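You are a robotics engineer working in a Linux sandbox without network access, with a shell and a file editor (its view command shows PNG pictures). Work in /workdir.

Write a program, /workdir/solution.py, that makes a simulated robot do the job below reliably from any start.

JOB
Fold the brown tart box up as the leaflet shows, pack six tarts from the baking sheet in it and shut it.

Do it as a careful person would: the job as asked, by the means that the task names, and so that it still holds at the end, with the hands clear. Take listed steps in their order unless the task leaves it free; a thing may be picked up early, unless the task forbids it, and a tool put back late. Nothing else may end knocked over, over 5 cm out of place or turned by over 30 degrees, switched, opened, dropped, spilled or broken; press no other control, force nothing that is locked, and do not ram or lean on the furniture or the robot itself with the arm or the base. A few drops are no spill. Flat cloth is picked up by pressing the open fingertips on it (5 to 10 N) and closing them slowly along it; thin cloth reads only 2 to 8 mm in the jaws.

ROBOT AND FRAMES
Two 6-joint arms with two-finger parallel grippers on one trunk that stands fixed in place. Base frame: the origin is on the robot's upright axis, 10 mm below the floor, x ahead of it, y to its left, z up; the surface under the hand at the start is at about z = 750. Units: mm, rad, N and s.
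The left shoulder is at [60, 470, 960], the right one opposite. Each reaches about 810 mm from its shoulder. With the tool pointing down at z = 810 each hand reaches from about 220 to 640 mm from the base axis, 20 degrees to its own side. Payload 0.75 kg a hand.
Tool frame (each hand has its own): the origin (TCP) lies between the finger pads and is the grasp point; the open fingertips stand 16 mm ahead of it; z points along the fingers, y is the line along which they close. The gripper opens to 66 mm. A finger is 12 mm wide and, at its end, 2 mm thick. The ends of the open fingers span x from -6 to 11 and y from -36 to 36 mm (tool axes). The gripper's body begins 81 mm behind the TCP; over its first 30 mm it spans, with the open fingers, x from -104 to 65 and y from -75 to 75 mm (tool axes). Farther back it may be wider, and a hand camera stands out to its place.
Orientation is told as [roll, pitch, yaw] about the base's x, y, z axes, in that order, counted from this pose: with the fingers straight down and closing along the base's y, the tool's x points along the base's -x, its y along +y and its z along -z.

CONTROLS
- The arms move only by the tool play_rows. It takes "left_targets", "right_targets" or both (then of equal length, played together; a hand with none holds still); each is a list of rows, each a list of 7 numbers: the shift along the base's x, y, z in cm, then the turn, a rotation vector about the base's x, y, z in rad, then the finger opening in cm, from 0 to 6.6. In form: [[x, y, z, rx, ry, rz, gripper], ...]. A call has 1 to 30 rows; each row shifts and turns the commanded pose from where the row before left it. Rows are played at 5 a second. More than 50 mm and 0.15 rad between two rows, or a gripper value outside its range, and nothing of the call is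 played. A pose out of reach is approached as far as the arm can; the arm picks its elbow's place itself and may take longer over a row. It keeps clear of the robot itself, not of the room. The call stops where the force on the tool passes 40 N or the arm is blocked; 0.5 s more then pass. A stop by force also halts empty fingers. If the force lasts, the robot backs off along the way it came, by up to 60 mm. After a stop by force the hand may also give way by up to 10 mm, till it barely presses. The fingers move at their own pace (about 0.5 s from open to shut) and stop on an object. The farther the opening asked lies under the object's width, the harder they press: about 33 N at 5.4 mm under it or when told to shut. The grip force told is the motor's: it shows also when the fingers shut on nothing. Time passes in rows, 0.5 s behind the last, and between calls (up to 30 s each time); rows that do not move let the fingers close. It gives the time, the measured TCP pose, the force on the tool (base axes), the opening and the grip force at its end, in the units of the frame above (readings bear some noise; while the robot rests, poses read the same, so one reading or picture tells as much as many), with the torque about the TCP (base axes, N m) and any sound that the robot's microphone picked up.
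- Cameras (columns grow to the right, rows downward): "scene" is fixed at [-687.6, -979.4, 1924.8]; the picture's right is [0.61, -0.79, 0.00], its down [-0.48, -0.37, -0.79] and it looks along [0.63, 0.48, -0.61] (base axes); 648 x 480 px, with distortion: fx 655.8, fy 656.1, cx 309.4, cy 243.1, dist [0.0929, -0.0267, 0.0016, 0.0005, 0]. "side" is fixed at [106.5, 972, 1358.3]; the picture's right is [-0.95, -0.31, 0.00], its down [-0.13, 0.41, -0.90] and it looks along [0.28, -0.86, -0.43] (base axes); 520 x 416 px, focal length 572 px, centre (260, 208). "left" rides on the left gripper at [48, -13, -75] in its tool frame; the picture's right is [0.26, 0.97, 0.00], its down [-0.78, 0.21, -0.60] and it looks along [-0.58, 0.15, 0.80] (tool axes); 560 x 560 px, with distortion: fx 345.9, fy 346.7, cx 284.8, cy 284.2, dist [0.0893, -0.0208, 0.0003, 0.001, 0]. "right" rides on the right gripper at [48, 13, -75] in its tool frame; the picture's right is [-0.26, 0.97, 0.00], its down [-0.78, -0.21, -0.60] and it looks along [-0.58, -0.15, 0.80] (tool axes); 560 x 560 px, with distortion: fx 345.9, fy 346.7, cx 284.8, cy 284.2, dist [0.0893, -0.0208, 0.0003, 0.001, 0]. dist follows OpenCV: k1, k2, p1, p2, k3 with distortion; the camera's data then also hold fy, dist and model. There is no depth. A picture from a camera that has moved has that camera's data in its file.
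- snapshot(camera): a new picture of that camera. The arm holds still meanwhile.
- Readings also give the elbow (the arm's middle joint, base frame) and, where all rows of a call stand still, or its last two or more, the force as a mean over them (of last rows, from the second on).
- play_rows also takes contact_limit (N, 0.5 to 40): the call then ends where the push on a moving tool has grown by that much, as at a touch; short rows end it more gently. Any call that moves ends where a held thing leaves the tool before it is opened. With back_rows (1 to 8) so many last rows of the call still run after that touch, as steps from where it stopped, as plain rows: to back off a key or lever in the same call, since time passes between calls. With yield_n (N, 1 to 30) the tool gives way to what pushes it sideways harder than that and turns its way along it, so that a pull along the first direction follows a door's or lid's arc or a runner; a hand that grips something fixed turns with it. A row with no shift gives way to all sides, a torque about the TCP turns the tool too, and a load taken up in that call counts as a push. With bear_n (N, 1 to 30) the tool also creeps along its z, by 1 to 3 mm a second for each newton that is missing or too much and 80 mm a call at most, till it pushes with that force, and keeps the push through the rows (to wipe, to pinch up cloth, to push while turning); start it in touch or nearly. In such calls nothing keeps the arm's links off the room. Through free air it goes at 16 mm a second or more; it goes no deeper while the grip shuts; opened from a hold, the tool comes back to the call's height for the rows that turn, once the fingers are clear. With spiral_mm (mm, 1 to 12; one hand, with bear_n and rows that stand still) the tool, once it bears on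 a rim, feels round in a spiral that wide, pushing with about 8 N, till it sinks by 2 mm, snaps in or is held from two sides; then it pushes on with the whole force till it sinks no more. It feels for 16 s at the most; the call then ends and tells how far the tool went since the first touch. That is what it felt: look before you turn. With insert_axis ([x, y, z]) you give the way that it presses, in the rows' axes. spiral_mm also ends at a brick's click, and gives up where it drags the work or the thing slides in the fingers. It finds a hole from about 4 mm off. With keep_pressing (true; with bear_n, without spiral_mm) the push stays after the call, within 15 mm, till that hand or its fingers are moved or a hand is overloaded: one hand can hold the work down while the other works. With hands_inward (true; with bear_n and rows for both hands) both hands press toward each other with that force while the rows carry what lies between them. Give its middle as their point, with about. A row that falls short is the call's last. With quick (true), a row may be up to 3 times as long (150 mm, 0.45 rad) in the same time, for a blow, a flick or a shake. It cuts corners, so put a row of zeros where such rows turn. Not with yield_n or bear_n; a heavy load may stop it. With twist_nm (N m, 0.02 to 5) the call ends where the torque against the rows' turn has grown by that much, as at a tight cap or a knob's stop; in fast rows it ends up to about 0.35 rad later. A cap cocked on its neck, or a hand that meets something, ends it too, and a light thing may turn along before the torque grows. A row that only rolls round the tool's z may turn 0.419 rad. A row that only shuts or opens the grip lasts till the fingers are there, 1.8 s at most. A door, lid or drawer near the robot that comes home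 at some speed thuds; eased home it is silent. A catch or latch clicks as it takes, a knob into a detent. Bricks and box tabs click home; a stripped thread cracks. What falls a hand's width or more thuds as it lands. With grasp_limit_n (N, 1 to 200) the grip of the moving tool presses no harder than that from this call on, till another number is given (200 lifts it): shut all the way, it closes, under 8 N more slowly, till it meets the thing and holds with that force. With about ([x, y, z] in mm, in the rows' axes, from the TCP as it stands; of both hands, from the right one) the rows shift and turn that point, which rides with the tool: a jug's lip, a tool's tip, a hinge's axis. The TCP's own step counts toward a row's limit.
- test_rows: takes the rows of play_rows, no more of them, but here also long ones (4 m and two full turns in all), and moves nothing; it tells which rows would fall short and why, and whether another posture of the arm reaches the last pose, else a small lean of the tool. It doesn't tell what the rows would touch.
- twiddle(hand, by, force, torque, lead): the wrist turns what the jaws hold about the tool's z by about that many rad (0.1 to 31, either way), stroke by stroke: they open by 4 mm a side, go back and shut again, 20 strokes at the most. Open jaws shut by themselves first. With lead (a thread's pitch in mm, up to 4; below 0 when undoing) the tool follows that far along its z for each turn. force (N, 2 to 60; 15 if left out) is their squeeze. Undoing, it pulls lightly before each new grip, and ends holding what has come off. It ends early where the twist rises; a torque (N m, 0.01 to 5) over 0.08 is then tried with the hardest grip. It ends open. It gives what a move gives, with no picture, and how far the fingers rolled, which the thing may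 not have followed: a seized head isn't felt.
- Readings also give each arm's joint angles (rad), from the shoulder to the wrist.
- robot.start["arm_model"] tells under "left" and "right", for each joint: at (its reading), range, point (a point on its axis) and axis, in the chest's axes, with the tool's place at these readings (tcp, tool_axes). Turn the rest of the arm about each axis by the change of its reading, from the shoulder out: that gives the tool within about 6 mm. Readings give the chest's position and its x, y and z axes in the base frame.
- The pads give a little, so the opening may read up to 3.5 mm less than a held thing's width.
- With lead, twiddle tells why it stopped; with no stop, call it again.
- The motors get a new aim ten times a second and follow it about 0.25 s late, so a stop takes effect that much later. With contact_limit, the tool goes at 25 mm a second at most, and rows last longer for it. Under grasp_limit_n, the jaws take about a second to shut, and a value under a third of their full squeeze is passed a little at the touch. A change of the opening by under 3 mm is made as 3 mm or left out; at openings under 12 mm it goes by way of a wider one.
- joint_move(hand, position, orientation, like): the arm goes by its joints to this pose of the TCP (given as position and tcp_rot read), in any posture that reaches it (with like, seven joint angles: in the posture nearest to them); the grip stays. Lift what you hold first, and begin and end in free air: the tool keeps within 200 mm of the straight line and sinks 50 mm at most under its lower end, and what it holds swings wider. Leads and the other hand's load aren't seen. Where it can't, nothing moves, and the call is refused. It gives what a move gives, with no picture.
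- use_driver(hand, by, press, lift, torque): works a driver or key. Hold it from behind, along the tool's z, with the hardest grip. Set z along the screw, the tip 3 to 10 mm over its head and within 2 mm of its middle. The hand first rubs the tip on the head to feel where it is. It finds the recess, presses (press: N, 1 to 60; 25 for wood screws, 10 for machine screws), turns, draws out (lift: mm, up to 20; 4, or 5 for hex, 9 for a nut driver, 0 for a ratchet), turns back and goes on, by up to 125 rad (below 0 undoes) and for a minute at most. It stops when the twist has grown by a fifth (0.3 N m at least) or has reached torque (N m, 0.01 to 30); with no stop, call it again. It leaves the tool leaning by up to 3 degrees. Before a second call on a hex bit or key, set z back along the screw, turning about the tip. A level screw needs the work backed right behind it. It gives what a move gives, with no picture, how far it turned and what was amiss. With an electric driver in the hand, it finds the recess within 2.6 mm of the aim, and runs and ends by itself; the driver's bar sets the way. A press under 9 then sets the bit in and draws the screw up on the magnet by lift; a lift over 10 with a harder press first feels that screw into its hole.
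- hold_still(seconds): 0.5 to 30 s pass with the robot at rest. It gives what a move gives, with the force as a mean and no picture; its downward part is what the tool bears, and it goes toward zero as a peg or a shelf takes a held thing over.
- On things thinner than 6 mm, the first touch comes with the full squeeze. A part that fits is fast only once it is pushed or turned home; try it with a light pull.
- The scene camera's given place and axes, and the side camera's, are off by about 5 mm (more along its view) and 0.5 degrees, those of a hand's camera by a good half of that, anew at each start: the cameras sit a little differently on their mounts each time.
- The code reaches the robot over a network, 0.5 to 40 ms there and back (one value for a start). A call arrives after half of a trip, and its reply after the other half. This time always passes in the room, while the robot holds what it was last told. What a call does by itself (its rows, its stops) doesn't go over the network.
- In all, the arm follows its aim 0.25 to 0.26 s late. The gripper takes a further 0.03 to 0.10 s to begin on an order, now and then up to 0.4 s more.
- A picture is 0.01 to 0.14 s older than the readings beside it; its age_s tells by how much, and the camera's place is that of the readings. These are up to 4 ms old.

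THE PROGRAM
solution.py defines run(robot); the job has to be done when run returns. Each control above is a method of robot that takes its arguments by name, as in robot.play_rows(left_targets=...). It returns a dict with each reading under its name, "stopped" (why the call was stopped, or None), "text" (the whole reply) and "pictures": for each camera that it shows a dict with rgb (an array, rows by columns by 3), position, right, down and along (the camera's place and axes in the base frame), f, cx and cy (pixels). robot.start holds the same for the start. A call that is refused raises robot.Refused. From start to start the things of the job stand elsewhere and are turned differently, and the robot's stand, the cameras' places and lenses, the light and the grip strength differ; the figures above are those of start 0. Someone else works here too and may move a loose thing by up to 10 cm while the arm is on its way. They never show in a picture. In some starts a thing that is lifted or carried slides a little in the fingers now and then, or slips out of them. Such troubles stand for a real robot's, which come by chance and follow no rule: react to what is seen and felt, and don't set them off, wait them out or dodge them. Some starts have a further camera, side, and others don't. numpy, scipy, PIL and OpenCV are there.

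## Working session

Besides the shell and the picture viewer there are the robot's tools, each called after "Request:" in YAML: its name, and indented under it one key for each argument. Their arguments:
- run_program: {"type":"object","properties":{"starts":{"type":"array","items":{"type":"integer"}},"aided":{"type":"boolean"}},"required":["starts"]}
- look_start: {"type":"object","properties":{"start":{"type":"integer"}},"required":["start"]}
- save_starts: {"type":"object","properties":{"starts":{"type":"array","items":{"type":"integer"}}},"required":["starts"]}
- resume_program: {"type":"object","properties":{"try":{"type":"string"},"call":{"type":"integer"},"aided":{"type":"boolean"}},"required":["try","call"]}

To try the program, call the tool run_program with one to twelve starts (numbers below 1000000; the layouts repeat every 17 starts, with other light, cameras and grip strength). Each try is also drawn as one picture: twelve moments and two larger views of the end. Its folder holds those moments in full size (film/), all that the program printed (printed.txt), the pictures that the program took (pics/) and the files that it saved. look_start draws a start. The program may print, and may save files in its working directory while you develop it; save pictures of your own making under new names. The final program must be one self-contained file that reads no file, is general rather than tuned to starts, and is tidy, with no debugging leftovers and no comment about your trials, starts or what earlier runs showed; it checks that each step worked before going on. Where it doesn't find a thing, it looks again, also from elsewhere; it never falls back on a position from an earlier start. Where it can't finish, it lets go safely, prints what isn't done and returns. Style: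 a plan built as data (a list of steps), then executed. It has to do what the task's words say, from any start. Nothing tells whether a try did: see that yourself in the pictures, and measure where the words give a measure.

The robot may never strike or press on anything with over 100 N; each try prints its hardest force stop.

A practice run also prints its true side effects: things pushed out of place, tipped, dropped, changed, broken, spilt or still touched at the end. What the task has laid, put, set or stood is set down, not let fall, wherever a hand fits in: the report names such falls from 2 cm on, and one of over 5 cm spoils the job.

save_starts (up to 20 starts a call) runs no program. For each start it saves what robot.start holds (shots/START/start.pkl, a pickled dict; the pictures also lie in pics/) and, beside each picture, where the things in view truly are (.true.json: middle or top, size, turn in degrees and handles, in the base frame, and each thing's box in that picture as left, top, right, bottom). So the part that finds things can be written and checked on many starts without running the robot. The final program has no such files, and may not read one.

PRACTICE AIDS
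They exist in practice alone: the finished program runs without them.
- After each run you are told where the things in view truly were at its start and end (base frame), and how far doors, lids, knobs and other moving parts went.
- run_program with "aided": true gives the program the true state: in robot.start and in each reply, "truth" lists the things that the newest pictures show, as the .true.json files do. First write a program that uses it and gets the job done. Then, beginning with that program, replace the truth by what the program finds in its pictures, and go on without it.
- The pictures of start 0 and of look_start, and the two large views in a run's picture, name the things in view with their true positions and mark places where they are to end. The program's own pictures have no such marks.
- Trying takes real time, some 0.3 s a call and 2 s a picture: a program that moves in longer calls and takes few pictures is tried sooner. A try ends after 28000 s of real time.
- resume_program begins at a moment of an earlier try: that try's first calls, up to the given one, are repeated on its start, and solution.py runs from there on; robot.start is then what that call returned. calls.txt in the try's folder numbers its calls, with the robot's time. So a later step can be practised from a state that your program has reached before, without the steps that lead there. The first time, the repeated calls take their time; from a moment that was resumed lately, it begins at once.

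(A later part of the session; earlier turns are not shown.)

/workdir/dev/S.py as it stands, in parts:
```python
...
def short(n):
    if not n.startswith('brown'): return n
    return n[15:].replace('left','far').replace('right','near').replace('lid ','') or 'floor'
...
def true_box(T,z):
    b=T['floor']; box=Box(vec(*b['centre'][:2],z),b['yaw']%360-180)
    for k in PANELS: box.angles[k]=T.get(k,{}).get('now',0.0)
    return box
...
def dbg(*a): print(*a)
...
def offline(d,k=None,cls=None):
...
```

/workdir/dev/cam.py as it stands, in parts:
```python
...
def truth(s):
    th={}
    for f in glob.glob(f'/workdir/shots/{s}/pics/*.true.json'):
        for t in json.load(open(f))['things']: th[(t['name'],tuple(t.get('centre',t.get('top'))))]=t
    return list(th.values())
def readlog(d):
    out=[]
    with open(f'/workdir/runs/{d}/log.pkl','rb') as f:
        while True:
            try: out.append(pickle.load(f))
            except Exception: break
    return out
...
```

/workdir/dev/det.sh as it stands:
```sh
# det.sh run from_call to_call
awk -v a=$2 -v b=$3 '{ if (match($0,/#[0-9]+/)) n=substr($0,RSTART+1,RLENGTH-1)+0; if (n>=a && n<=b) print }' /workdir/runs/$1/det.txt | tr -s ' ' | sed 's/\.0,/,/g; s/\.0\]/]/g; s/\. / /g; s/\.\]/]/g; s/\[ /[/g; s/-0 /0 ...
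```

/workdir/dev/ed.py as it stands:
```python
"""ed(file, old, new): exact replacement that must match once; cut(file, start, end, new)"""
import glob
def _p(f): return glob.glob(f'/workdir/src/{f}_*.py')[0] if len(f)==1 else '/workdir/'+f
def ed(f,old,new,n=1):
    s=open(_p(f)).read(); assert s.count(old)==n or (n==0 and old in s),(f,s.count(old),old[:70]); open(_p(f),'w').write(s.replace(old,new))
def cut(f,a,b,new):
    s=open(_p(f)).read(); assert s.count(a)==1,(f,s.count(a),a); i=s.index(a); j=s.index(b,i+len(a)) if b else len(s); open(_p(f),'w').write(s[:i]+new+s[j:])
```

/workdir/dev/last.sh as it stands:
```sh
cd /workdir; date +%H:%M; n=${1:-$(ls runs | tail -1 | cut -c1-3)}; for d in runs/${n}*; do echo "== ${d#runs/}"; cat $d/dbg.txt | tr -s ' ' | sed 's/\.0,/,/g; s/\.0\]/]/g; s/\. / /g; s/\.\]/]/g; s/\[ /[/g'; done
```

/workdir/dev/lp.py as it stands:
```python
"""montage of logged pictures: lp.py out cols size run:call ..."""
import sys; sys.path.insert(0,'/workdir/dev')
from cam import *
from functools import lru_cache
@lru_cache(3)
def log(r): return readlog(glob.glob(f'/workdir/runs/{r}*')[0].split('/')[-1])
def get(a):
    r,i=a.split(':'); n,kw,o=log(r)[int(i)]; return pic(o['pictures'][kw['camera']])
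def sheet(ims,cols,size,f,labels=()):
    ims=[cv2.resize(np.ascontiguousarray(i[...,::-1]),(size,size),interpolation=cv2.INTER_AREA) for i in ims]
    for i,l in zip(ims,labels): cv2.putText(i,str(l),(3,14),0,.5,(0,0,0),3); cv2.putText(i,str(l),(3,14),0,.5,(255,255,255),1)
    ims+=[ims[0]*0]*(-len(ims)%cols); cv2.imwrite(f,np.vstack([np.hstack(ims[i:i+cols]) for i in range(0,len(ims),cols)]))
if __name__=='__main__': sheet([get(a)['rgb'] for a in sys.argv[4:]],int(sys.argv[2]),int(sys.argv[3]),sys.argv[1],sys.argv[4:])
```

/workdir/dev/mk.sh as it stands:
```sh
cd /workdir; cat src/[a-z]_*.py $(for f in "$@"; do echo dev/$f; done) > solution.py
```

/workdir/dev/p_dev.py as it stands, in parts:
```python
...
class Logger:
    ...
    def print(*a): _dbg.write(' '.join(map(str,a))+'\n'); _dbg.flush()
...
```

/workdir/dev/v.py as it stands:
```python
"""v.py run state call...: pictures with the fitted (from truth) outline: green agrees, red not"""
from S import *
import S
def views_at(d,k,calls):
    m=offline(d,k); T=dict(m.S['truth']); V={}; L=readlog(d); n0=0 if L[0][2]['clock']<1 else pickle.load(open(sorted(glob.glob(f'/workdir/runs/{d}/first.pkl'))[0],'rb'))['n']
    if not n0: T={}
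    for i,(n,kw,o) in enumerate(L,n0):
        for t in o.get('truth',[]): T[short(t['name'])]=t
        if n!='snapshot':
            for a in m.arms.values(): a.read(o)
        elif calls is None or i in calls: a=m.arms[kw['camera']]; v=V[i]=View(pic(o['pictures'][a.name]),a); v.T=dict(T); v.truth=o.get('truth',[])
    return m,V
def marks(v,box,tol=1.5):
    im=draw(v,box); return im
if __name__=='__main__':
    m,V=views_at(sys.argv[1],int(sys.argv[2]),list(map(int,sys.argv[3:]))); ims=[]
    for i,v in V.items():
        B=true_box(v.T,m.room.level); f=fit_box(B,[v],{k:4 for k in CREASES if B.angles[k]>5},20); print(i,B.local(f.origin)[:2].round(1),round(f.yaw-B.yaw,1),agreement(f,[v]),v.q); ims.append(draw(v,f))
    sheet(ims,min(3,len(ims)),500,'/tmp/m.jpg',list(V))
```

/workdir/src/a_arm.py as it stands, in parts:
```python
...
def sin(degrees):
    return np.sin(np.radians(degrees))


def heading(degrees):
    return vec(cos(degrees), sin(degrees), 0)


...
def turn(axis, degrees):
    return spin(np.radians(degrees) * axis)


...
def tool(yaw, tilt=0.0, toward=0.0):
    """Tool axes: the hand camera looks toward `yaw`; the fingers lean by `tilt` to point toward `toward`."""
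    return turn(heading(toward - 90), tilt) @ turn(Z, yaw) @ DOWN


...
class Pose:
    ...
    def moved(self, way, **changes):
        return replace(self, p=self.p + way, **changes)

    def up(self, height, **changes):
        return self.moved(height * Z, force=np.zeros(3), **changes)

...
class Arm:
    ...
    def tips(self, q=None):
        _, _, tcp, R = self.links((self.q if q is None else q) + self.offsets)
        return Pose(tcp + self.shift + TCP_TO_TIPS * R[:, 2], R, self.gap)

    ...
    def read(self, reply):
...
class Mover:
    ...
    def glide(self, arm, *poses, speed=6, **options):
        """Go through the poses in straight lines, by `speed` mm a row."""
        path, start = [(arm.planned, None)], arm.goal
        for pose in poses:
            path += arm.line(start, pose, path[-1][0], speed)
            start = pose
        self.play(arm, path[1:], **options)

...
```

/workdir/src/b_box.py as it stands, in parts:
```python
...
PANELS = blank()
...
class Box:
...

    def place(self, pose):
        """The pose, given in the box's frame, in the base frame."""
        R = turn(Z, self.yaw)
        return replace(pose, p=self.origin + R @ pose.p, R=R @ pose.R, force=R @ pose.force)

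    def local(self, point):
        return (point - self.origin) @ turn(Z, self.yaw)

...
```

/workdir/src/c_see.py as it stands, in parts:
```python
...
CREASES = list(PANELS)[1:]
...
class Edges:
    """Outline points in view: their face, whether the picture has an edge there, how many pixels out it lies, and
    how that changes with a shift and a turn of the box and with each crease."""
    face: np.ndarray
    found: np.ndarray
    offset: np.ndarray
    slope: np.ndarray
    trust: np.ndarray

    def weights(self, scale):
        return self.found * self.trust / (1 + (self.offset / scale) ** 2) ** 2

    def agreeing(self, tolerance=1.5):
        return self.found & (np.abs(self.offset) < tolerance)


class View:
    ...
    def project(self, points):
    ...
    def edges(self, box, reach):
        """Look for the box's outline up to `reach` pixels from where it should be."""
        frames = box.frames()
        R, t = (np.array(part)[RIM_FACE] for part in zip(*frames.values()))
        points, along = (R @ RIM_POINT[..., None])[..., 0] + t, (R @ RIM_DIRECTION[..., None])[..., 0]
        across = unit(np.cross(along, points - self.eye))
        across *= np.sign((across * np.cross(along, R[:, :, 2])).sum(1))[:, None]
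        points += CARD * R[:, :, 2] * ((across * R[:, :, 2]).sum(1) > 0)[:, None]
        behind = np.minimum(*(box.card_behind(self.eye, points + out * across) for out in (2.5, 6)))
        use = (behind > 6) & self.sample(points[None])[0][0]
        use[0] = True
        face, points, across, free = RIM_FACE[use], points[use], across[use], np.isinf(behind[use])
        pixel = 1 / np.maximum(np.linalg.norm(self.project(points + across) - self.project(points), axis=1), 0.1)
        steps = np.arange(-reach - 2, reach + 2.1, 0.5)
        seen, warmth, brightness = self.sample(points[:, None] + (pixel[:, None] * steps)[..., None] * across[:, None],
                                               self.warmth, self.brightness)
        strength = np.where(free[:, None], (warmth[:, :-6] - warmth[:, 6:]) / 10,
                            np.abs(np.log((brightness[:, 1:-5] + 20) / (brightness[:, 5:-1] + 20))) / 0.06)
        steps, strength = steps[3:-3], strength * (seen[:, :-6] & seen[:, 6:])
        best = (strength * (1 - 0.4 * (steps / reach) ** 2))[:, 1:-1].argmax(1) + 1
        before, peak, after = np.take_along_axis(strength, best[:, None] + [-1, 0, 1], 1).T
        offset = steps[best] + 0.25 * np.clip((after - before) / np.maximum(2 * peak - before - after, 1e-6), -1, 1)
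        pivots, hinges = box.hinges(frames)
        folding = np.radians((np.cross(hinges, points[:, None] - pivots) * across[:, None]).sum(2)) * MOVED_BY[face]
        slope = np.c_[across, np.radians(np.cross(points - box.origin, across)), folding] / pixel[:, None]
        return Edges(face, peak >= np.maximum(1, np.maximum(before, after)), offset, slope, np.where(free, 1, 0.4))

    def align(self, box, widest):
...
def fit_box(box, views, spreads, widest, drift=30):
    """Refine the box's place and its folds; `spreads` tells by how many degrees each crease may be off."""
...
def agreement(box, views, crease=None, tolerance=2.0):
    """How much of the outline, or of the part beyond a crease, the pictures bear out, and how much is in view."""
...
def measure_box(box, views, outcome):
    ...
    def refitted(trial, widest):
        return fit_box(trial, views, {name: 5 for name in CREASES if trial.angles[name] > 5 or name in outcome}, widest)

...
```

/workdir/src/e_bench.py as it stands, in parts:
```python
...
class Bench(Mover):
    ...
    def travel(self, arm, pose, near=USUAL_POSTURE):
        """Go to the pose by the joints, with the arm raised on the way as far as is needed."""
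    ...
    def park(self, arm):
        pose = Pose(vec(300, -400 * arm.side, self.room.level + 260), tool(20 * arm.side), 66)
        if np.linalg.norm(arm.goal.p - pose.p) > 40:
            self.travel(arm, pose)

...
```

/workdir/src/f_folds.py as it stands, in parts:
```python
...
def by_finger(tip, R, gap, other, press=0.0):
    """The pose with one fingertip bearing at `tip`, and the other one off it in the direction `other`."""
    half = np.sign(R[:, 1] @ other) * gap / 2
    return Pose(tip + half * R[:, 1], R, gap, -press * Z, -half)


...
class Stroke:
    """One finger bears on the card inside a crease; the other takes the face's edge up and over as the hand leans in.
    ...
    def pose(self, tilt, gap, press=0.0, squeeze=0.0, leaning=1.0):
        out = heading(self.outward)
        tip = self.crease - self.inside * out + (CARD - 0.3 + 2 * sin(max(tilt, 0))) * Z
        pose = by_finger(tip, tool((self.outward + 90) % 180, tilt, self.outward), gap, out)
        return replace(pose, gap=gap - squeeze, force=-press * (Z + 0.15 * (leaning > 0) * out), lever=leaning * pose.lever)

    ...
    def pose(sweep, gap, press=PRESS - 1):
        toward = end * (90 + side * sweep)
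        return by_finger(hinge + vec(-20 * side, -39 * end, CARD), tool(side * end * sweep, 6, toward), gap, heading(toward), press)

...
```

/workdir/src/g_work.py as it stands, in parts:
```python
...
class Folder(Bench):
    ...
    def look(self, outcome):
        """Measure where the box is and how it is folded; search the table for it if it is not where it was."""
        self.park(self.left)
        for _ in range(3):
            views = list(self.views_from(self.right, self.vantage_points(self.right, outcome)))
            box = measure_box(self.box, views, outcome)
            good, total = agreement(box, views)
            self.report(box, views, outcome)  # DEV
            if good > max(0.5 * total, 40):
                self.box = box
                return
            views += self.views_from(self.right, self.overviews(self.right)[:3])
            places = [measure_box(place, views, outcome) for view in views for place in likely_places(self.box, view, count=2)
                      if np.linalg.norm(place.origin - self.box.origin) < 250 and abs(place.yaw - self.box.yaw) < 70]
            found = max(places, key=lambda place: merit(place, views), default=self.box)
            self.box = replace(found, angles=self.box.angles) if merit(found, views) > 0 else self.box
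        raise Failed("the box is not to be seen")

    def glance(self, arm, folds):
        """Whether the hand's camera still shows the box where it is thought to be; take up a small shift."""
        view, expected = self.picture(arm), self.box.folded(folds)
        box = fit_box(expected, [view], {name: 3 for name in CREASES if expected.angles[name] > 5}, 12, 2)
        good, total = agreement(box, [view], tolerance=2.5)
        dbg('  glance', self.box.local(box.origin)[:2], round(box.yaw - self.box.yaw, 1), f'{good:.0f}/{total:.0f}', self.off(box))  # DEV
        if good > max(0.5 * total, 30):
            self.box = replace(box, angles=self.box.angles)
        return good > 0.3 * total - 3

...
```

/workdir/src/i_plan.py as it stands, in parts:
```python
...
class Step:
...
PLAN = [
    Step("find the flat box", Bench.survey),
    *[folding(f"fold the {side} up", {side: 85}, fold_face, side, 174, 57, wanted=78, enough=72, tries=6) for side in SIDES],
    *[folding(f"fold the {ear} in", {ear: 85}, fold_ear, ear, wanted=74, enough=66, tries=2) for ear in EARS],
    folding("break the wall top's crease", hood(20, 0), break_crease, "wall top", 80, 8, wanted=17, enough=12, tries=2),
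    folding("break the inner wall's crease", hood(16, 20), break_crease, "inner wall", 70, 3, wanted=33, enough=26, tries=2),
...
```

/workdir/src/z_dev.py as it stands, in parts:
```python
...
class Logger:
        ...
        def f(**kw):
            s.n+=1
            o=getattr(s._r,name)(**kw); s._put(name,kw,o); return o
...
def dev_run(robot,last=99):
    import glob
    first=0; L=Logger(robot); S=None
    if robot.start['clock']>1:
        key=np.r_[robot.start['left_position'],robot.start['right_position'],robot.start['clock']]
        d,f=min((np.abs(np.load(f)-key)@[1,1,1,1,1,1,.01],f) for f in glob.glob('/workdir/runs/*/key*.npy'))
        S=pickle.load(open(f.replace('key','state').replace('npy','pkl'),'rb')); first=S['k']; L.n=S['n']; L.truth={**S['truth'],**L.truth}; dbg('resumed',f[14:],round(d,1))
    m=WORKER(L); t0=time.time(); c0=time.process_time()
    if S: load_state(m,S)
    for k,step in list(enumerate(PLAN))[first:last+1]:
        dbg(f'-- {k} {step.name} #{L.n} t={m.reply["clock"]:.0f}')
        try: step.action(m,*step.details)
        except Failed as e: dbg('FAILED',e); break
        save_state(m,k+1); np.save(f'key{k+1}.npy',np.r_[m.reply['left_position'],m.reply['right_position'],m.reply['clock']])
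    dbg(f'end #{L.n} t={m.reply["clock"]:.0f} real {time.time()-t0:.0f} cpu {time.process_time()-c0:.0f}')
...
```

```bash
cd /workdir; sh dev/det.sh 060_start1 91 158 | grep -e ' r[234] '; echo; sh dev/det.sh 060_start1 220 280 | grep -e ' r[234] ' -e TEXT | cut -c1-100; echo; sh dev/det.sh 060_start7 184 240 | grep -e ' r[234] '; cd dev; python3 - <<'EOF'
from ed import *
ed('c','''    trust: np.ndarray

''','''    trust: np.ndarray
    points: np.ndarray = None  # DEV

''')
ed('c','''        return Edges(face, peak >= np.maximum(1, np.maximum(before, after)), offset, slope, np.where(free, 1, 0.4))
''','''        return Edges(face, peak >= np.maximum(1, np.maximum(before, after)), offset, slope, np.where(free, 1, 0.4), points)  # DEV
        return Edges(face, peak >= np.maximum(1, np.maximum(before, after)), offset, slope, np.where(free, 1, 0.4))
''')
cut('dev/v.py','def marks',None,'''def marks(v,box,tol=2):
    im=np.ascontiguousarray(v.lens['rgb']).copy(); e=v.edges(box,tol+1)
    for p,g,t in zip(v.project(e.points),e.agreeing(tol),e.trust): cv2.circle(im,tuple((p*16).astype(int)),20,((0,255,0) if t==1 else (0,255,255)) if g else ((255,0,0) if t==1 else (0,0,255)),-1,cv2.LINE_AA,4)
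    return im
if __name__=='__main__':
    ims=[];lab=[]
    for arg in sys.argv[1:]:
        d,c=arg.split(':'); m,V=views_at(d,1,list(map(int,c.split(','))))
        for i,v in V.items():
            B=true_box(v.T,m.room.level); f=fit_box(B,[v],{k:4 for k in CREASES if abs(B.angles[k])>5},20); print(i,B.local(f.origin)[:2].round(1),round(f.yaw-B.yaw,1),np.round(agreement(f,[v])),v.q); ims.append(marks(v,f)); lab.append(i)
    sheet(ims,min(3,len(ims)),560,'/tmp/m.jpg',lab)
''')
EOF
rm -f /tmp/m.jpg; python3 v.py 060_start7:272,275 060_start5:179
```

```text
 #97 r2 [123 -1 5] e [4 -1 2] F [11 5 0] g 66/66 0 box=(303,-207,-1)
 #98 r3 [123 -2 3] e [3 -2 2] F [6 0 23] g 66/66 0 
 #99 r4 [106 -4 21] e [-3 -4 -3] F [9 4 17] g 48/49 0 box=(297,-207,-2)
 #114 r2 [125 -1 5] e [6 -1 2] F [11 5 0] g 66/66 0 
 #115 r3 [125 -1 3] e [5 -1 2] F [6 -1 26] g 66/66 0 
 #116 r4 [106 -3 21] e [-2 -3 -3] F [7 3 18] g 46/48 0 box=(291,-207,-2)
 #131 r2 [122 -1 5] e [4 -1 2] F [10 5 0] g 66/66 0 box=(288,-207,-2)
 #132 r3 [122 -1 3] e [2 -1 2] F [7 1 22] g 66/66 0 
 #133 r4 [107 -3 21] e [-2 -3 -3] F [7 2 18] g 45/48 0 FS=3 box=(283,-206,-3)
 #148 r2 [125 -1 4] e [6 -1 2] F [10 6 0] g 66/66 0 
 #149 r3 [125 -2 3] e [4 -2 2] F [7 2 22] g 66/66 0 
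 #150 r4 [110 -3 23] e [2 -3 0] F [9 3 20] g 54/47 6 FS=53 box=(274,-205,-4)

 #225 r2 [-133 -1 2] e [-14 -1 -1] F [-19 -13 31] g 66/66 0 
#226 TEXT stopped in row 4 (right hand): the force on the tool passed its limit at 40 N (the reading
 #239 r2 [-133 0 3] e [-14 0 0] F [-18 -10 25] g 66/66 0 
 #240 r3 [-126 1 3] e [-6 1 1] F [-16 -8 32] g 65/66 0 box=(430,-253,-2)
#241 TEXT stopped in row 15 (right hand): the held thing left the tool; the commanded pose is now th
 #242 r4 [-111 1 21] e [-2 1 -4] F [-2 4 27] g 47/48 0 NS=22 box=(431,-253,-2)
 #256 r2 [-121 0 2] e [-1 0 1] F [-7 -5 18] g 66/66 1 
 #257 r3 [-121 1 2] e [-2 1 1] F [-12 -7 29] g 63/62 5 box=(432,-253,-1)
 #258 r4 [-106 1 21] e [-1 1 2] F [-16 -4 32] g 47/42 6 NS=87
#260 TEXT stopped in row 2 (right hand): the force on the tool passed its limit at 49 N (the reading
 #273 r2 [-104 -1 3] e [0 -1 2] F [-9 -6 20] g 65/66 1 
 #274 r3 [-104 -1 3] e [0 -1 2] F [-9 -4 28] g 65/66 2 
#275 TEXT stopped in row 22 (right hand): the force on the tool passed its limit at 40 N (the readin

 #189 r2 [-131 1 3] e [-12 1 0] F [-7 -7 9] g 66/66 0 
 #190 r3 [-131 0 2] e [-10 0 1] F [-8 -2 23] g 66/66 1 
 #191 r4 [-112 -1 19] e [-3 -1 -5] F [-10 2 21] g 45/48 0 NS=4 box=(406,-186,-14)
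 #204 r2 [-130 1 3] e [-11 1 0] F [-7 -8 6] g 66/66 1 
 #205 r3 [-130 1 2] e [-9 1 1] F [-8 -6 24] g 66/66 1 
 #206 r4 [-113 0 22] e [-5 0 -1] F [-12 -1 26] g 54/47 7 NS=52 box=(413,-188,-13)
 #219 r2 [-119 0 2] e [-1 0 1] F [-2 -4 11] g 66/66 1 
 #220 r3 [-121 0 2] e [-4 0 1] F [-9 -8 26] g 62/62 3 box=(413,-188,-13)
 #221 r4 [-103 0 17] e [-3 0 -1] F [-10 -1 26] g 37/38 0 NS=101 box=(413,-188,-12)
 #234 r2 [-101 -1 2] e [-2 -1 1] F [-2 -5 16] g 66/66 0 
 #235 r3 [-101 -1 2] e [-2 -1 1] F [-5 -2 28] g 66/66 0 
272 [3.5 1.4] -0.5 [156. 339.] [ 1.29 -0.2   2.08 -0.36  1.19  1.45]
275 [2.2 1.3] -0.5 [161. 244.] [-0.06 -0.05  2.07  0.71  1.41  0.53]
179 [-1.3  2.8] -0.1 [110. 195.] [0.63 0.46 1.18 0.28 1.53 1.38]
```

View /tmp/m.jpg

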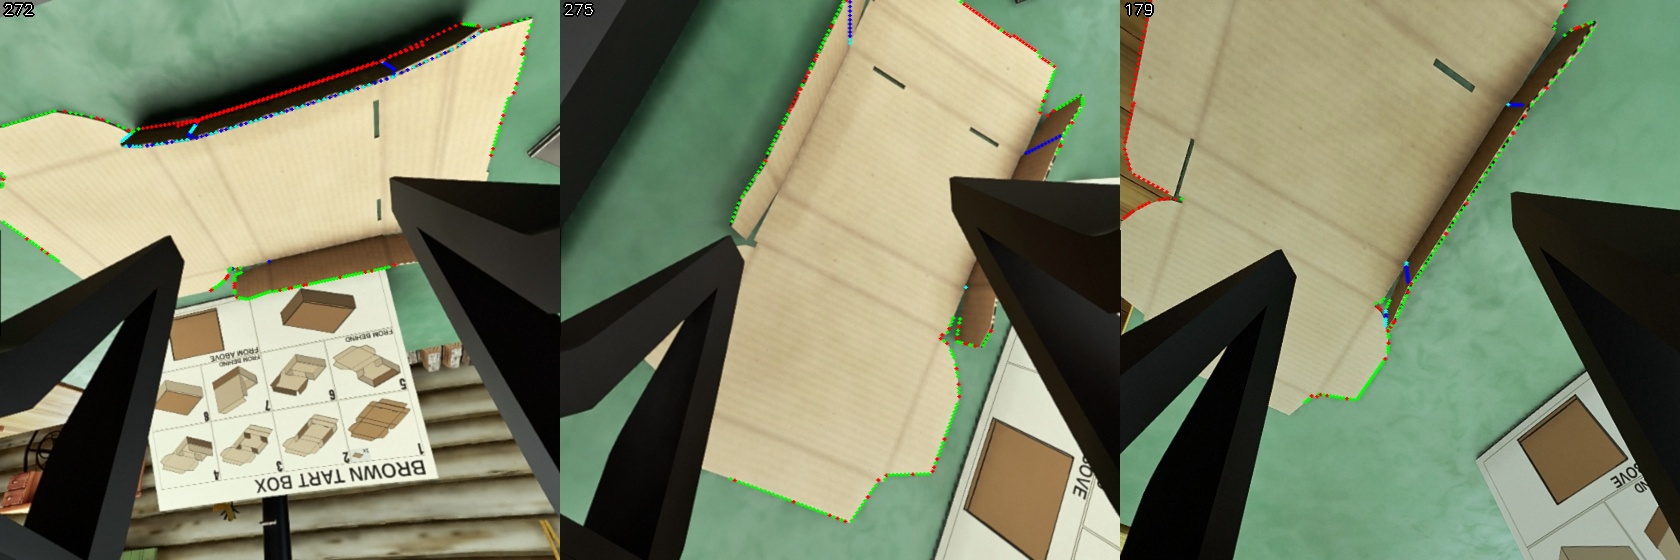

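```bash
cd /workdir/dev; cat > tips.py <<'EOF'
"""tips.py run calls: both fingertips in the true box frame (shifted by the survey offset)"""
from S import *
d=sys.argv[1]; m=offline(d,1); L=readlog(d); T={}; a=m.right; off=None
for i,(n,kw,o) in enumerate(L):
    for t in o.get('truth',[]): T[short(t['name'])]=t
    if off is None: off=m.box.origin-true_box(T,m.room.level).origin
    if str(i) in sys.argv[2:]:
        a.read(o); p=a.tips(); B=true_box(T,m.room.level); B.origin+=off; R=turn(Z,-B.yaw)@p.R
        print(i,*[B.local(p.p+s*p.gap/2*p.R[:,1]).round(1) for s in (-1,1)],'tilt',np.degrees(np.arcsin(R[2,:2])).round(1),'F',(a.force@turn(Z,B.yaw)).round(),'M',np.array(o['right_moment']),p.gap,a.grip)
EOF
python3 tips.py 060_start1 96 97 98 114 115 131 132 148 149 225 240; python3 tips.py 060_start7 94 95 109 110 189 190 204 205;  python3 tips.py 060_start5 108 109 123 124 138 139
```

```text
96 [160.1  -0.1   4.7] [94.4  0.  10.8] tilt [0.2 5.3] F [1. 2. 3.] M [-0.15  0.19  0.  ] 66.0 0.0
97 [157.   -1.3   2.2] [91.2 -0.5  7.3] tilt [-0.6  4.4] F [11.  5.  0.] M [-0.21  0.02  0.03] 66.0 0.2
98 [157.4  -1.8   1.5] [91.5 -0.8  4.7] tilt [-0.2  2.8] F [ 6.  0. 23.] M [-0.29 -0.52 -0.1 ] 66.0 0.1
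114 [157.4  -2.7   2.1] [91.6 -1.6  7. ] tilt [-0.6  4.2] F [11.  5. -0.] M [-0.16  0.06  0.08] 66.0 0.0
115 [157.6  -2.8   1.6] [92.1 -1.4  4.5] tilt [-0.2  2.5] F [ 6. -1. 26.] M [-0.38 -0.72 -0.15] 65.6 0.1
131 [157.5  -1.1   1.9] [91.7 -0.5  7.2] tilt [-0.2  4.6] F [10.  5. -0.] M [-0.16  0.09  0.06] 66.0 0.5
132 [157.3  -1.5   1.5] [91.8 -0.6  4.8] tilt [-0.3  2.8] F [ 7.  1. 22.] M [-0.31 -0.51 -0.15] 65.6 0.0
148 [156.7  -0.9   1.8] [90.9 -0.5  6.9] tilt [-0.5  4.5] F [10.  6.  0.] M [-0.14 -0.01  0.06] 66.0 0.1
149 [157.   -1.3   1.6] [91.1 -0.4  4.6] tilt [-0.2  2.6] F [ 7.  2. 22.] M [-0.3  -0.56 -0.19] 66.0 0.1
225 [-99.4  -0.4   4.4] [-165.2   -3.3    0.3] tilt [ 1.2 -3.6] F [-19. -13.  31.] M [0.02 1.15 0.29] 66.0 0.2
240 [-98.5  -1.    3.9] [-163.    -2.7    1.3] tilt [ 0.3 -2.3] F [-16.  -8.  32.] M [-0.13 -1.02 -0.04] 64.6 0.0
94 [162.2  -1.2   6.3] [96.6 -0.4 12.4] tilt [-0.1  5.3] F [-1. -1.  4.] M [-0.14  0.19  0.02] 65.9 0.0
95 [157.2  -0.4   1.9] [91.5  0.7  7.1] tilt [-0.2  4.5] F [12.  5. -3.] M [-0.13  0.09  0.03] 65.9 0.1
109 [162.6  -0.3   5.9] [97.   0.4 11.7] tilt [0.  5.1] F [1. 0. 3.] M [-0.13  0.21  0.02] 65.9 0.0
110 [157.5  -0.2   1.8] [91.8  0.7  7.2] tilt [-0.5  4.7] F [11.  5. -3.] M [-0.17  0.1   0.04] 65.9 0.6
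189 [-98.    2.6   6.2] [-163.6    1.     0.5] tilt [ 0.3 -4.9] F [-7. -7.  9.] M [0.2  0.19 0.2 ] 65.9 0.5
190 [-97.7   2.4   3.5] [-163.5    0.9    0.4] tilt [ 0.3 -2.7] F [-8. -2. 23.] M [-0.17  0.33  0.21] 65.9 1.3
204 [-97.7   1.7   6.1] [-163.4   -0.     0.4] tilt [ 0.2 -4.9] F [-7. -8.  6.] M [0.13 0.16 0.08] 65.9 1.0
205 [-96.9   1.7   3.5] [-162.7   -0.1    0.3] tilt [ 0.2 -2.8] F [-8. -6. 24.] M [0.27 0.7  0.25] 65.9 0.7
108 [158.4  -1.5   1.2] [92.7 -1.1  6.3] tilt [0.  4.5] F [15.  9. -2.] M [-0.16  0.11  0.03] 65.9 0.1
109 [158.6  -1.6   0.6] [92.8 -1.3  3.3] tilt [0.8 2.4] F [10.  5. 17.] M [-0.22  0.28  0.04] 65.9 0.0
123 [157.8  -0.5   0.7] [92.1 -0.1  5.9] tilt [-0.1  4.5] F [16.  9. -2.] M [-0.15  0.11  0.06] 65.9 0.0
124 [158.   -0.4   0.4] [92.1 -0.2  3.1] tilt [0.5 2.4] F [11.  4. 19.] M [-0.21  0.45  0.02] 65.9 0.0
138 [158.4  -0.4   1.4] [92.8 -0.2  6.8] tilt [-0.2  4.8] F [16.  8. -3.] M [-0.23  0.06  0.08] 65.9 0.0
139 [158.1  -0.7   0.4] [92.3 -0.5  3.2] tilt [0.6 2.5] F [ 8.  4. 18.] M [-0.14 -0.16  0.01] 65.9 0.1
```

```bash
cd /workdir/dev; python3 - <<'EOF'
from ed import *
cut('c','        steps, strength = steps[3:-3]','        pivots, hinges','''        steps, strength = steps[4:-4], strength * (seen[:, :-6] & seen[:, 6:])
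        peaks = strength[:, 1:-1] * (strength[:, 1:-1] >= np.maximum(1, np.maximum(strength[:, :-2], strength[:, 2:])))
        best = (peaks * (1 - 0.4 * (steps / reach) ** 2)).argmax(1)
        before, peak, after = np.take_along_axis(strength, best[:, None] + [0, 1, 2], 1).T
        offset = steps[best] + 0.25 * np.clip((after - before) / np.maximum(2 * peak - before - after, 1e-6), -1, 1)
        trust = np.where(free, 1, 0.4) * np.clip(brightness.max(1) / 60, 0, 1) ** 2
''')
ed('c','Edges(face, peak >= np.maximum(1, np.maximum(before, after)), offset, slope, np.where(free, 1, 0.4)','Edges(face, peaks.any(1), offset, slope, trust',2)
ed('c','''{name: 5 for name in CREASES if trial.angles[name] > 5 or name in outcome}''','''dict.fromkeys([*trial.bent(), *outcome], 5)''')
ed('g','''{name: 3 for name in CREASES if expected.angles[name] > 5}''','''dict.fromkeys(expected.bent(), 3)''')
ed('b','''    def place(self, pose):''','''    def bent(self):
        """The creases that are no longer sure to lie flat; folding a side bends its ears a little."""
        return [name for name, panel in PANELS.items()
                if self.angles[name] > 5 or name.endswith("ear") and self.angles[panel.parent] > 60]

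    def place(self, pose):''')
ed('g','good > max(0.5 * total, 40)','good > max(0.42 * total, 40)')
ed('z',"dbg('resumed',f[14:],round(d,1))","dbg('resumed',f[14:],round(d,1)); pickle.dump(S,open('first.pkl','wb')); pickle.dump(S,open('state1.pkl','wb'))")
EOF
python3 v.py 060_start7:272,275 060_start5:179
cat > r4.py <<'EOF'
def trial(m,name,squeeze,lean,press,tilts,share=.6,yaw=0,slack=9):
    a=m.right; P=PANELS[name]; k=Stroke(P.crease,P.outward,P.length,0,48); k.inside=65.5-k.length; gap=65.5; out=heading(k.outward); edge=k.crease+k.length*out
    def adj(p):
        R=turn(Z,yaw); return replace(p,p=edge+R@(p.p-edge)-6*abs(sin(lean))*p.R[:,2],R=R@p.R@turn(Y,lean))
    def go(*ps,**kw): m.glide(a,*[m.box.place(adj(p)) for p in ps],**kw)
    n=by_finger(edge,tool((k.outward+90)%180,-5,k.outward),gap,-out,2); k.crease=k.crease-1*out
    m.travel(a,m.box.place(n.moved(5*out).up(75))); m.glance(a,{}); go(n.moved(5*out).up(6),speed=10,grasp_limit_n=200); go(n.moved(5*out),n.moved(-6*out),speed=2)
    o=[]
    def rec():
        t=a.tips(); A=m.box.local(t.p+np.sign(a.goal.lever)*a.gap/2*t.R[:,1]); o.append(f"{np.degrees(np.arcsin(-np.sign(a.goal.lever)*t.R[2,1])):.0f}>{m.robot.truth[name]['now']:.0f} g{a.gap:.0f}/{a.grip:.0f} z{A[2]:.1f} F{a.force[2]:.0f}")
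    go(k.pose(-2.8,gap,press,0,share),speed=4,grasp_limit_n=squeeze); go(*[k.pose(-2.8,gap,press,slack,share)]*2,speed=15); rec()
    for t in tilts: go(k.pose(t,gap-1,press,slack),speed=10); rec()
    go(k.pose(0,gap,5,slack),speed=10); go(k.pose(0,66).moved(3*out).up(20),speed=8); dbg(name,squeeze,lean,yaw,press,'|',' | '.join(o))
def exp(m):
    m.park(m.left)
    for sq,lean,yaw in ((9,0,0),(6,0,0),(12,0,0),(9,15,0),(9,-15,0),(9,0,15)): trial(m,'far side',sq,lean,20,(-1,2,5,8),yaw=yaw)
    for sq,lean,yaw in ((9,0,0),(6,0,0),(9,15,0),(9,0,15)): trial(m,'far wing',sq,lean,20,(-1,2,5,8),yaw=yaw)
def run(robot):
    PLAN[1:]=[Step('x',exp)]; dev_run(robot)
EOF
sh mk.sh r4.py
```

```text
272 [3.4 1.4] -0.5 [199. 221.] [ 1.29 -0.2   2.08 -0.36  1.19  1.45]
275 [2.2 1.4] -0.5 [235. 243.] [-0.06 -0.05  2.07  0.71  1.41  0.53]
179 [-1.3  2.8] -0.1 [135. 192.] [0.63 0.46 1.18 0.28 1.53 1.38]
```

Request:
resume_program:
  try: "060_start1"
  call: 91
  aided: true

```text
start 1: the program ran to its end; ended at 340 s after 135 calls; force stops 0; side effects: none; picture: runs/061_start1/film.png
truly, at the start (base frame, mm): brown tart box middle [304.0, -207.0, 732.0], turned 179.0 degrees; tart middle [448.0, 218.0, 745.0], turned 49.0 degrees; brown tart box inside top [304.0, -208.0, 734.0], turned 179.0 degrees; tart middle [373.0, 202.0, 745.0], turned 123.0 degrees; tart middle [314.0, 110.0, 745.0], turned 160.0 degrees; tart middle [464.0, 141.0, 745.0], turned 12.0 degrees; tart middle [298.0, 186.0, 745.0], turned -163.0 degrees; tart middle [389.0, 126.0, 745.0], turned 86.0 degrees; brown tart box wall top middle [307.0, -70.0, 732.0], turned to -0.0 degrees (shut 90.0, open 0.0); brown tart box inner wall middle [308.0, -42.0, 732.0], turned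 to -0.0 degrees (shut 90.0, open 0.0); brown tart box front wall middle [306.0, -99.0, 732.0], turned to -0.0 degrees (shut 90.0, open 0.0); baking sheet middle [381.0, 164.0, 736.0], turned 102.0 degrees; brown tart box right front ear middle [174.0, -96.0, 732.0], turned to -0.0 degrees (shut 90.0, open 0.0); brown tart box left front ear middle [438.0, -102.0, 732.0], turned to -0.0 degrees (shut 90.0, open 0.0); brown tart box right side middle [172.0, -204.0, 732.0], turned to 0.0 degrees (shut 90.0, open 0.0); brown tart box left side middle [436.0, -209.0, 732.0], turned to 0.0 degrees (shut 90.0, open 0.0)
truly, at the end (base frame, mm): brown tart box middle [277.0, -207.0, 732.0], turned 178.0 degrees; tart middle [448.0, 218.0, 745.0], turned 49.0 degrees; brown tart box inside top [277.0, -209.0, 734.0], turned 178.0 degrees; tart middle [373.0, 202.0, 745.0], turned 123.0 degrees; tart middle [314.0, 110.0, 745.0], turned 160.0 degrees; tart middle [464.0, 141.0, 745.0], turned 12.0 degrees; tart middle [298.0, 186.0, 745.0], turned -163.0 degrees; tart middle [389.0, 126.0, 745.0], turned 86.0 degrees; brown tart box left lid wing middle [390.0, -424.0, 734.0], turned to 6.2 degrees (shut 90.0, open 0.0); brown tart box left back ear middle [404.0, -319.0, 732.0], turned to 0.0 degrees (shut 90.0, open 0.0); brown tart box lid middle [268.0, -416.0, 732.0], turned to 0.0 degrees (shut 90.0, open 0.0); brown tart box lid flap middle [265.0, -514.0, 732.0], turned to 0.1 degrees (shut 90.0, open 0.0); brown tart box back wall middle [272.0, -314.0, 732.0], turned to -0.0 degrees (shut 90.0, open 0.0); brown tart box left side middle [409.0, -212.0, 732.0], turned to 0.0 degrees (shut 90.0, open 0.0); brown tart box left front ear middle [413.0, -105.0, 732.0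], turned to 0.0 degrees (shut 90.0, open 0.0); brown tart box right side middle [145.0, -202.0, 732.0], turned to -0.0 degrees (shut 90.0, open 0.0)
truly, parts that move: brown tart box wall top turns from 90 (shut) to 0 (open) degrees: -0 at the start, -0 to -0 on the way, -0 at the end; brown tart box inner wall turns from 90 (shut) to 0 (open) degrees: -0 at the start, -0 to -0 on the way, -0 at the end; brown tart box front wall turns from 90 (shut) to 0 (open) degrees: -0 at the start, -0 to -0 on the way, 0 at the end; brown tart box right front ear turns from 90 (shut) to 0 (open) degrees: -0 at the start, -0 to -0 on the way, -0 at the end; brown tart box left front ear turns from 90 (shut) to 0 (open) degrees: -0 at the start, -0 to -0 on the way, 0 at the end; brown tart box right side turns from 90 (shut) to 0 (open) degrees: 0 at the start, 0 to 0 on the way, -0 at the end; brown tart box left side turns from 90 (shut) to 0 (open) degrees: 0 at the start, 0 to 13.4 on the way, 0 at the end; brown tart box right back ear turns from 90 (shut) to 0 (open) degrees: 0 at the start, 0 to 0 on the way, 0 at the end
```

```bash
cd /workdir; sh dev/last.sh | grep -v glance | cut -c1-190
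```

```text
12:18
== 061_start1
resumed 060_start1/key1.npy 0.6
-- 1 x #95 t=155
far side 9 0 0 20 | -2>0 g60/8 z4.1 F20 | -1>2 g60/7 z4.2 F22 | 2>5 g60/6 z4.3 F22 | 5>8 g60/6 z4.3 F20 | 8>12 g59/5 z4.4 F19
far side 6 0 0 20 | -2>1 g62/6 z4.2 F19 | -1>3 g62/5 z4.0 F19 | 2>6 g61/6 z4.4 F18 | 5>10 g61/5 z4.4 F17 | 8>13 g61/4 z4.4 F17
far side 12 0 0 20 | -2>1 g60/13 z4.3 F23 | -1>3 g60/12 z4.3 F23 | 2>6 g60/13 z4.1 F24 | 5>10 g60/12 z4.1 F23 | 8>13 g60/11 z4.4 F23
far side 9 15 0 20 | -3>1 g58/1 z4.7 F20 | -1>1 g55/1 z4.2 F18 | 1>1 g55/0 z4.3 F19 | 4>0 g56/0 z4.3 F19 | 7>0 g55/0 z4.3 F20
far side 9 -15 0 20 | -2>0 g57/3 z6.0 F30 | -1>0 g57/2 z6.0 F31 | 2>0 g56/1 z6.1 F28 | 5>0 g56/1 z6.0 F29 | 8>0 g56/0 z6.0 F30
far side 9 0 15 20 | -2>0 g58/5 z4.1 F21 | -1>0 g56/0 z4.1 F24 | 2>0 g56/0 z4.2 F23 | 5>0 g56/0 z4.3 F22 | 8>0 g56/0 z4.5 F22
far wing 9 0 0 20 | -2>0 g63/8 z4.2 F23 | -1>2 g63/8 z4.2 F24 | 2>6 g63/7 z4.4 F24 | 5>11 g63/7 z4.3 F24 | 8>16 g62/6 z4.5 F22
far wing 6 0 0 20 | -2>2 g63/4 z4.1 F26 | -0>5 g63/7 z4.1 F30 | 2>9 g63/6 z4.2 F28 | 5>13 g62/6 z4.2 F30 | 8>18 g62/4 z4.3 F28
far wing 9 15 0 20 | -2>4 g63/7 z4.5 F24 | -1>6 g63/6 z4.2 F27 | 2>10 g63/6 z4.3 F29 | 5>14 g62/9 z4.3 F31 | 8>19 g62/8 z4.3 F29
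far wing 9 0 15 20 | -2>5 g64/7 z4.3 F30 | -1>7 g64/5 z4.3 F27 | 3>12 g63/10 z4.3 F27 | 5>16 g63/8 z4.1 F29 | 8>20 g63/7 z4.4 F23
end #226 t=340 real 230 cpu 2
```

```bash
cd /workdir/dev; python3 - <<'EOF'
from ed import *
cut('dev/r4.py','def exp(m)','def run','''def exp(m):
    m.park(m.left)
    trial(m,'far side',6,0,20,(8,12,16,20,24,28,34,40),slack=12)
    trial(m,'far wing',6,0,20,(8,16,24,32,40),slack=12)
    trial(m,'flap',6,0,16,(8,16,24,32,40),slack=12)
''')
ed('dev/r4.py','slack),speed=10); rec()','slack),speed=5); rec()')
EOF
sh mk.sh r4.py
```

```text
(no output)
```

Request:
resume_program:
  try: "060_start1"
  call: 91
  aided: true

```text
start 1: the program ran to its end; ended at 243 s after 50 calls; force stops 0; side effects: none; picture: runs/062_start1/film.png
truly, at the start (base frame, mm): brown tart box middle [304.0, -207.0, 732.0], turned 179.0 degrees; tart middle [448.0, 218.0, 745.0], turned 49.0 degrees; brown tart box inside top [304.0, -208.0, 734.0], turned 179.0 degrees; tart middle [373.0, 202.0, 745.0], turned 123.0 degrees; tart middle [314.0, 110.0, 745.0], turned 160.0 degrees; tart middle [464.0, 141.0, 745.0], turned 12.0 degrees; tart middle [298.0, 186.0, 745.0], turned -163.0 degrees; tart middle [389.0, 126.0, 745.0], turned 86.0 degrees; brown tart box wall top middle [307.0, -70.0, 732.0], turned to -0.0 degrees (shut 90.0, open 0.0); brown tart box inner wall middle [308.0, -42.0, 732.0], turned to -0.0 degrees (shut 90.0, open 0.0); brown tart box front wall middle [306.0, -99.0, 732.0], turned to -0.0 degrees (shut 90.0, open 0.0); baking sheet middle [381.0, 164.0, 736.0], turned 102.0 degrees; brown tart box right front ear middle [174.0, -96.0, 732.0], turned to -0.0 degrees (shut 90.0, open 0.0);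 brown tart box left front ear middle [438.0, -102.0, 732.0], turned to -0.0 degrees (shut 90.0, open 0.0); brown tart box right side middle [172.0, -204.0, 732.0], turned to 0.0 degrees (shut 90.0, open 0.0); brown tart box left side middle [436.0, -209.0, 732.0], turned to 0.0 degrees (shut 90.0, open 0.0)
truly, at the end (base frame, mm): brown tart box middle [312.0, -200.0, 732.0], turned 178.0 degrees; tart middle [448.0, 218.0, 745.0], turned 49.0 degrees; brown tart box inside top [311.0, -201.0, 734.0], turned 178.0 degrees; tart middle [373.0, 202.0, 745.0], turned 123.0 degrees; tart middle [314.0, 110.0, 745.0], turned 160.0 degrees; tart middle [464.0, 141.0, 745.0], turned 12.0 degrees; tart middle [298.0, 186.0, 745.0], turned -163.0 degrees; tart middle [389.0, 126.0, 745.0], turned 86.0 degrees; brown tart box lid flap middle [302.0, -506.0, 732.0], turned to -0.1 degrees (shut 90.0, open 0.0); brown tart box lid middle [305.0, -409.0, 732.0], turned to 0.0 degrees (shut 90.0, open 0.0); brown tart box left lid wing middle [427.0, -416.0, 733.0], turned to 3.2 degrees (shut 90.0, open 0.0); brown tart box right lid wing middle [184.0, -409.0, 732.0], turned to 0.0 degrees (shut 90.0, open 0.0); brown tart box back wall middle [308.0, -307.0, 732.0], turned to -0.0 degrees (shut 90.0, open 0.0); brown tart box left back ear middle [440.0, -310.0, 735.0], turned to 0.2 degrees (shut 90.0, open 0.0); brown tart box right back ear middle [176.0, -303.0, 732.0], turned to 0.0 degrees (shut 90.0, open 0.0); brown tart box left side middle [443.0, -204.0, 735.0], turned to 5.6 degrees (shut 90.0, open 0.0)
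truly, parts that move: brown tart box wall top turns from 90 (shut) to 0 (open) degrees: -0 at the start, -0 to -0 on the way, -0 at the end; brown tart box inner wall turns from 90 (shut) to 0 (open) degrees: -0 at the start, -0 to -0 on the way, -0 at the end; brown tart box front wall turns from 90 (shut) to 0 (open) degrees: -0 at the start, -0 to -0 on the way, 0 at the end; brown tart box right front ear turns from 90 (shut) to 0 (open) degrees: -0 at the start, -0 to -0 on the way, -0 at the end; brown tart box left front ear turns from 90 (shut) to 0 (open) degrees: -0 at the start, -0 to 0.1 on the way, 0.1 at the end; brown tart box right side turns from 90 (shut) to 0 (open) degrees: 0 at the start, 0 to 0 on the way, 0 at the end; brown tart box left side turns from 90 (shut) to 0 (open) degrees: 0 at the start, 0 to 25.7 on the way, 5.6 at the end; brown tart box back wall turns from 90 (shut) to 0 (open) degrees: -0 at the start, -0 to -0 on the way, -0 at the end
```

```bash
cd /workdir; sh dev/last.sh | grep -v glance | cut -c1-260
```

```text
12:21
== 062_start1
resumed 060_start1/key1.npy 1.0
-- 1 x #95 t=155
far side 6 0 0 20 | -2>0 g60/4 z4.2 F21 | 8>12 g60/7 z4.4 F20 | 12>17 g60/6 z4.5 F19 | 15>21 g59/4 z4.6 F17 | 19>26 g59/4 z4.7 F17 | 23>7 g50/0 z4.7 F19 | 26>7 g50/0 z4.9 F17 | 32>7 g50/0 z5.1 F15 | 38>7 g49/0 z5.4 F20
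far wing 6 0 0 20 | -2>0 g64/5 z4.3 F23 | 8>16 g62/6 z4.6 F21 | 16>4 g51/0 z4.9 F20 | 23>4 g51/0 z4.8 F10 | 30>4 g50/0 z5.2 F18 | 38>4 g50/0 z5.3 F20
flap 6 0 0 16 | -3>0 g56/7 z4.0 F28 | 8>13 g55/4 z4.2 F16 | 15>0 g53/0 z4.4 F19 | 23>0 g52/0 z4.7 F13 | 31>0 g52/0 z4.9 F19 | 38>0 g52/0 z4.8 F19
end #141 t=243 real 108 cpu 1
```

```bash
cd /workdir/dev; python3 - <<'EOF'
from ed import *
cut('dev/r4.py','def exp(m)','def run','''def exp(m):
    m.park(m.left)
    trial(m,'far side',13,0,20,(8,16,22,28,34,40),slack=14,share=.85)
    trial(m,'far wing',13,0,20,(8,16,22,28,34,40),slack=14,share=.85)
    trial(m,'flap',13,0,20,(8,16,22,28,34,40),slack=14,share=.85)
''')
EOF
sh mk.sh r4.py
```

```text
(no output)
```

Request:
resume_program:
  try: "060_start1"
  call: 91
  aided: true

```text
start 1: the program ran to its end; ended at 251 s after 50 calls; force stops 0; side effects: none; picture: runs/063_start1/film.png
truly, at the start (base frame, mm): brown tart box middle [304.0, -207.0, 732.0], turned 179.0 degrees; tart middle [448.0, 218.0, 745.0], turned 49.0 degrees; brown tart box inside top [304.0, -208.0, 734.0], turned 179.0 degrees; tart middle [373.0, 202.0, 745.0], turned 123.0 degrees; tart middle [314.0, 110.0, 745.0], turned 160.0 degrees; tart middle [464.0, 141.0, 745.0], turned 12.0 degrees; tart middle [298.0, 186.0, 745.0], turned -163.0 degrees; tart middle [389.0, 126.0, 745.0], turned 86.0 degrees; brown tart box wall top middle [307.0, -70.0, 732.0], turned to -0.0 degrees (shut 90.0, open 0.0); brown tart box inner wall middle [308.0, -42.0, 732.0], turned to -0.0 degrees (shut 90.0, open 0.0); brown tart box front wall middle [306.0, -99.0, 732.0], turned to -0.0 degrees (shut 90.0, open 0.0); baking sheet middle [381.0, 164.0, 736.0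], turned 102.0 degrees; brown tart box right front ear middle [174.0, -96.0, 732.0], turned to -0.0 degrees (shut 90.0, open 0.0); brown tart box left front ear middle [438.0, -102.0, 732.0], turned to -0.0 degrees (shut 90.0, open 0.0); brown tart box right side middle [172.0, -204.0, 732.0], turned to 0.0 degrees (shut 90.0, open 0.0); brown tart box left side middle [436.0, -209.0, 732.0], turned to 0.0 degrees (shut 90.0, open 0.0)
truly, at the end (base frame, mm): brown tart box middle [314.0, -183.0, 732.0], turned 178.0 degrees; tart middle [448.0, 218.0, 745.0], turned 49.0 degrees; brown tart box inside top [314.0, -185.0, 734.0], turned 178.0 degrees; tart middle [373.0, 202.0, 745.0], turned 123.0 degrees; tart middle [314.0, 110.0, 745.0], turned 160.0 degrees; tart middle [464.0, 141.0, 745.0], turned 12.0 degrees; tart middle [298.0, 186.0, 745.0], turned -163.0 degrees; tart middle [389.0, 126.0, 745.0], turned 86.0 degrees; brown tart box lid flap middle [302.0, -488.0, 739.0], turned to 17.7 degrees (shut 90.0, open 0.0); brown tart box lid middle [306.0, -392.0, 732.0], turned to -0.0 degrees (shut 90.0, open 0.0); brown tart box left lid wing middle [427.0, -400.0, 735.0], turned to 7.9 degrees (shut 90.0, open 0.0); brown tart box right lid wing middle [184.0, -390.0, 732.0], turned to 0.1 degrees (shut 90.0, open 0.0); brown tart box back wall middle [310.0, -290.0, 732.0], turned to 0.0 degrees (shut 90.0, open 0.0); brown tart box left back ear middle [442.0, -295.0, 732.0], turned to 0.1 degrees (shut 90.0, open 0.0); brown tart box right back ear middle [178.0, -284.0, 732.0], turned to 0.0 degrees (shut 90.0, open 0.0); brown tart box left side middle [446.0, -188.0, 732.0], turned to 0.2 degrees (shut 90.0, open 0.0)
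truly, parts that move: brown tart box wall top turns from 90 (shut) to 0 (open) degrees: -0 at the start, -0 to -0 on the way, -0 at the end; brown tart box inner wall turns from 90 (shut) to 0 (open) degrees: -0 at the start, -0 to -0 on the way, -0 at the end; brown tart box front wall turns from 90 (shut) to 0 (open) degrees: -0 at the start, -0 to 0.1 on the way, 0 at the end; brown tart box right front ear turns from 90 (shut) to 0 (open) degrees: -0 at the start, -0 to -0 on the way, -0 at the end; brown tart box left front ear turns from 90 (shut) to 0 (open) degrees: -0 at the start, -0 to 0.1 on the way, 0.1 at the end; brown tart box right side turns from 90 (shut) to 0 (open) degrees: 0 at the start, 0 to 0 on the way, 0 at the end; brown tart box left side turns from 90 (shut) to 0 (open) degrees: 0 at the start, 0 to 12.3 on the way, 0.2 at the end; brown tart box back wall turns from 90 (shut) to 0 (open) degrees: -0 at the start, -0.1 to -0 on the way, 0 at the end
```

```bash
cd /workdir; sh dev/last.sh | grep -v glance | cut -c1-260
```

```text
12:23
== 063_start1
resumed 060_start1/key1.npy 1.0
-- 1 x #95 t=155
far side 13 0 0 20 | -2>0 g61/12 z4.2 F22 | 8>12 g60/10 z4.4 F20 | 15>0 g50/0 z4.6 F22 | 21>0 g50/0 z4.7 F20 | 27>0 g49/0 z4.9 F18 | 32>0 g49/0 z5.0 F14 | 38>0 g49/0 z5.3 F21
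far wing 13 0 0 20 | -2>0 g63/12 z4.2 F29 | 8>16 g62/12 z4.6 F22 | 16>27 g60/10 z4.7 F23 | 22>12 g51/0 z5.4 F9 | 27>12 g51/0 z5.0 F15 | 33>12 g50/0 z5.4 F19 | 39>12 g50/0 z5.4 F22
flap 13 0 0 20 | -2>0 g60/13 z3.8 F34 | 8>15 g60/12 z4.2 F22 | 16>26 g58/12 z4.4 F27 | 21>34 g58/11 z4.4 F26 | 27>41 g55/11 z4.6 F28 | 33>48 g54/8 z4.8 F24 | 38>23 g47/0 z4.7 F23
end #141 t=251 real 116 cpu 1
```

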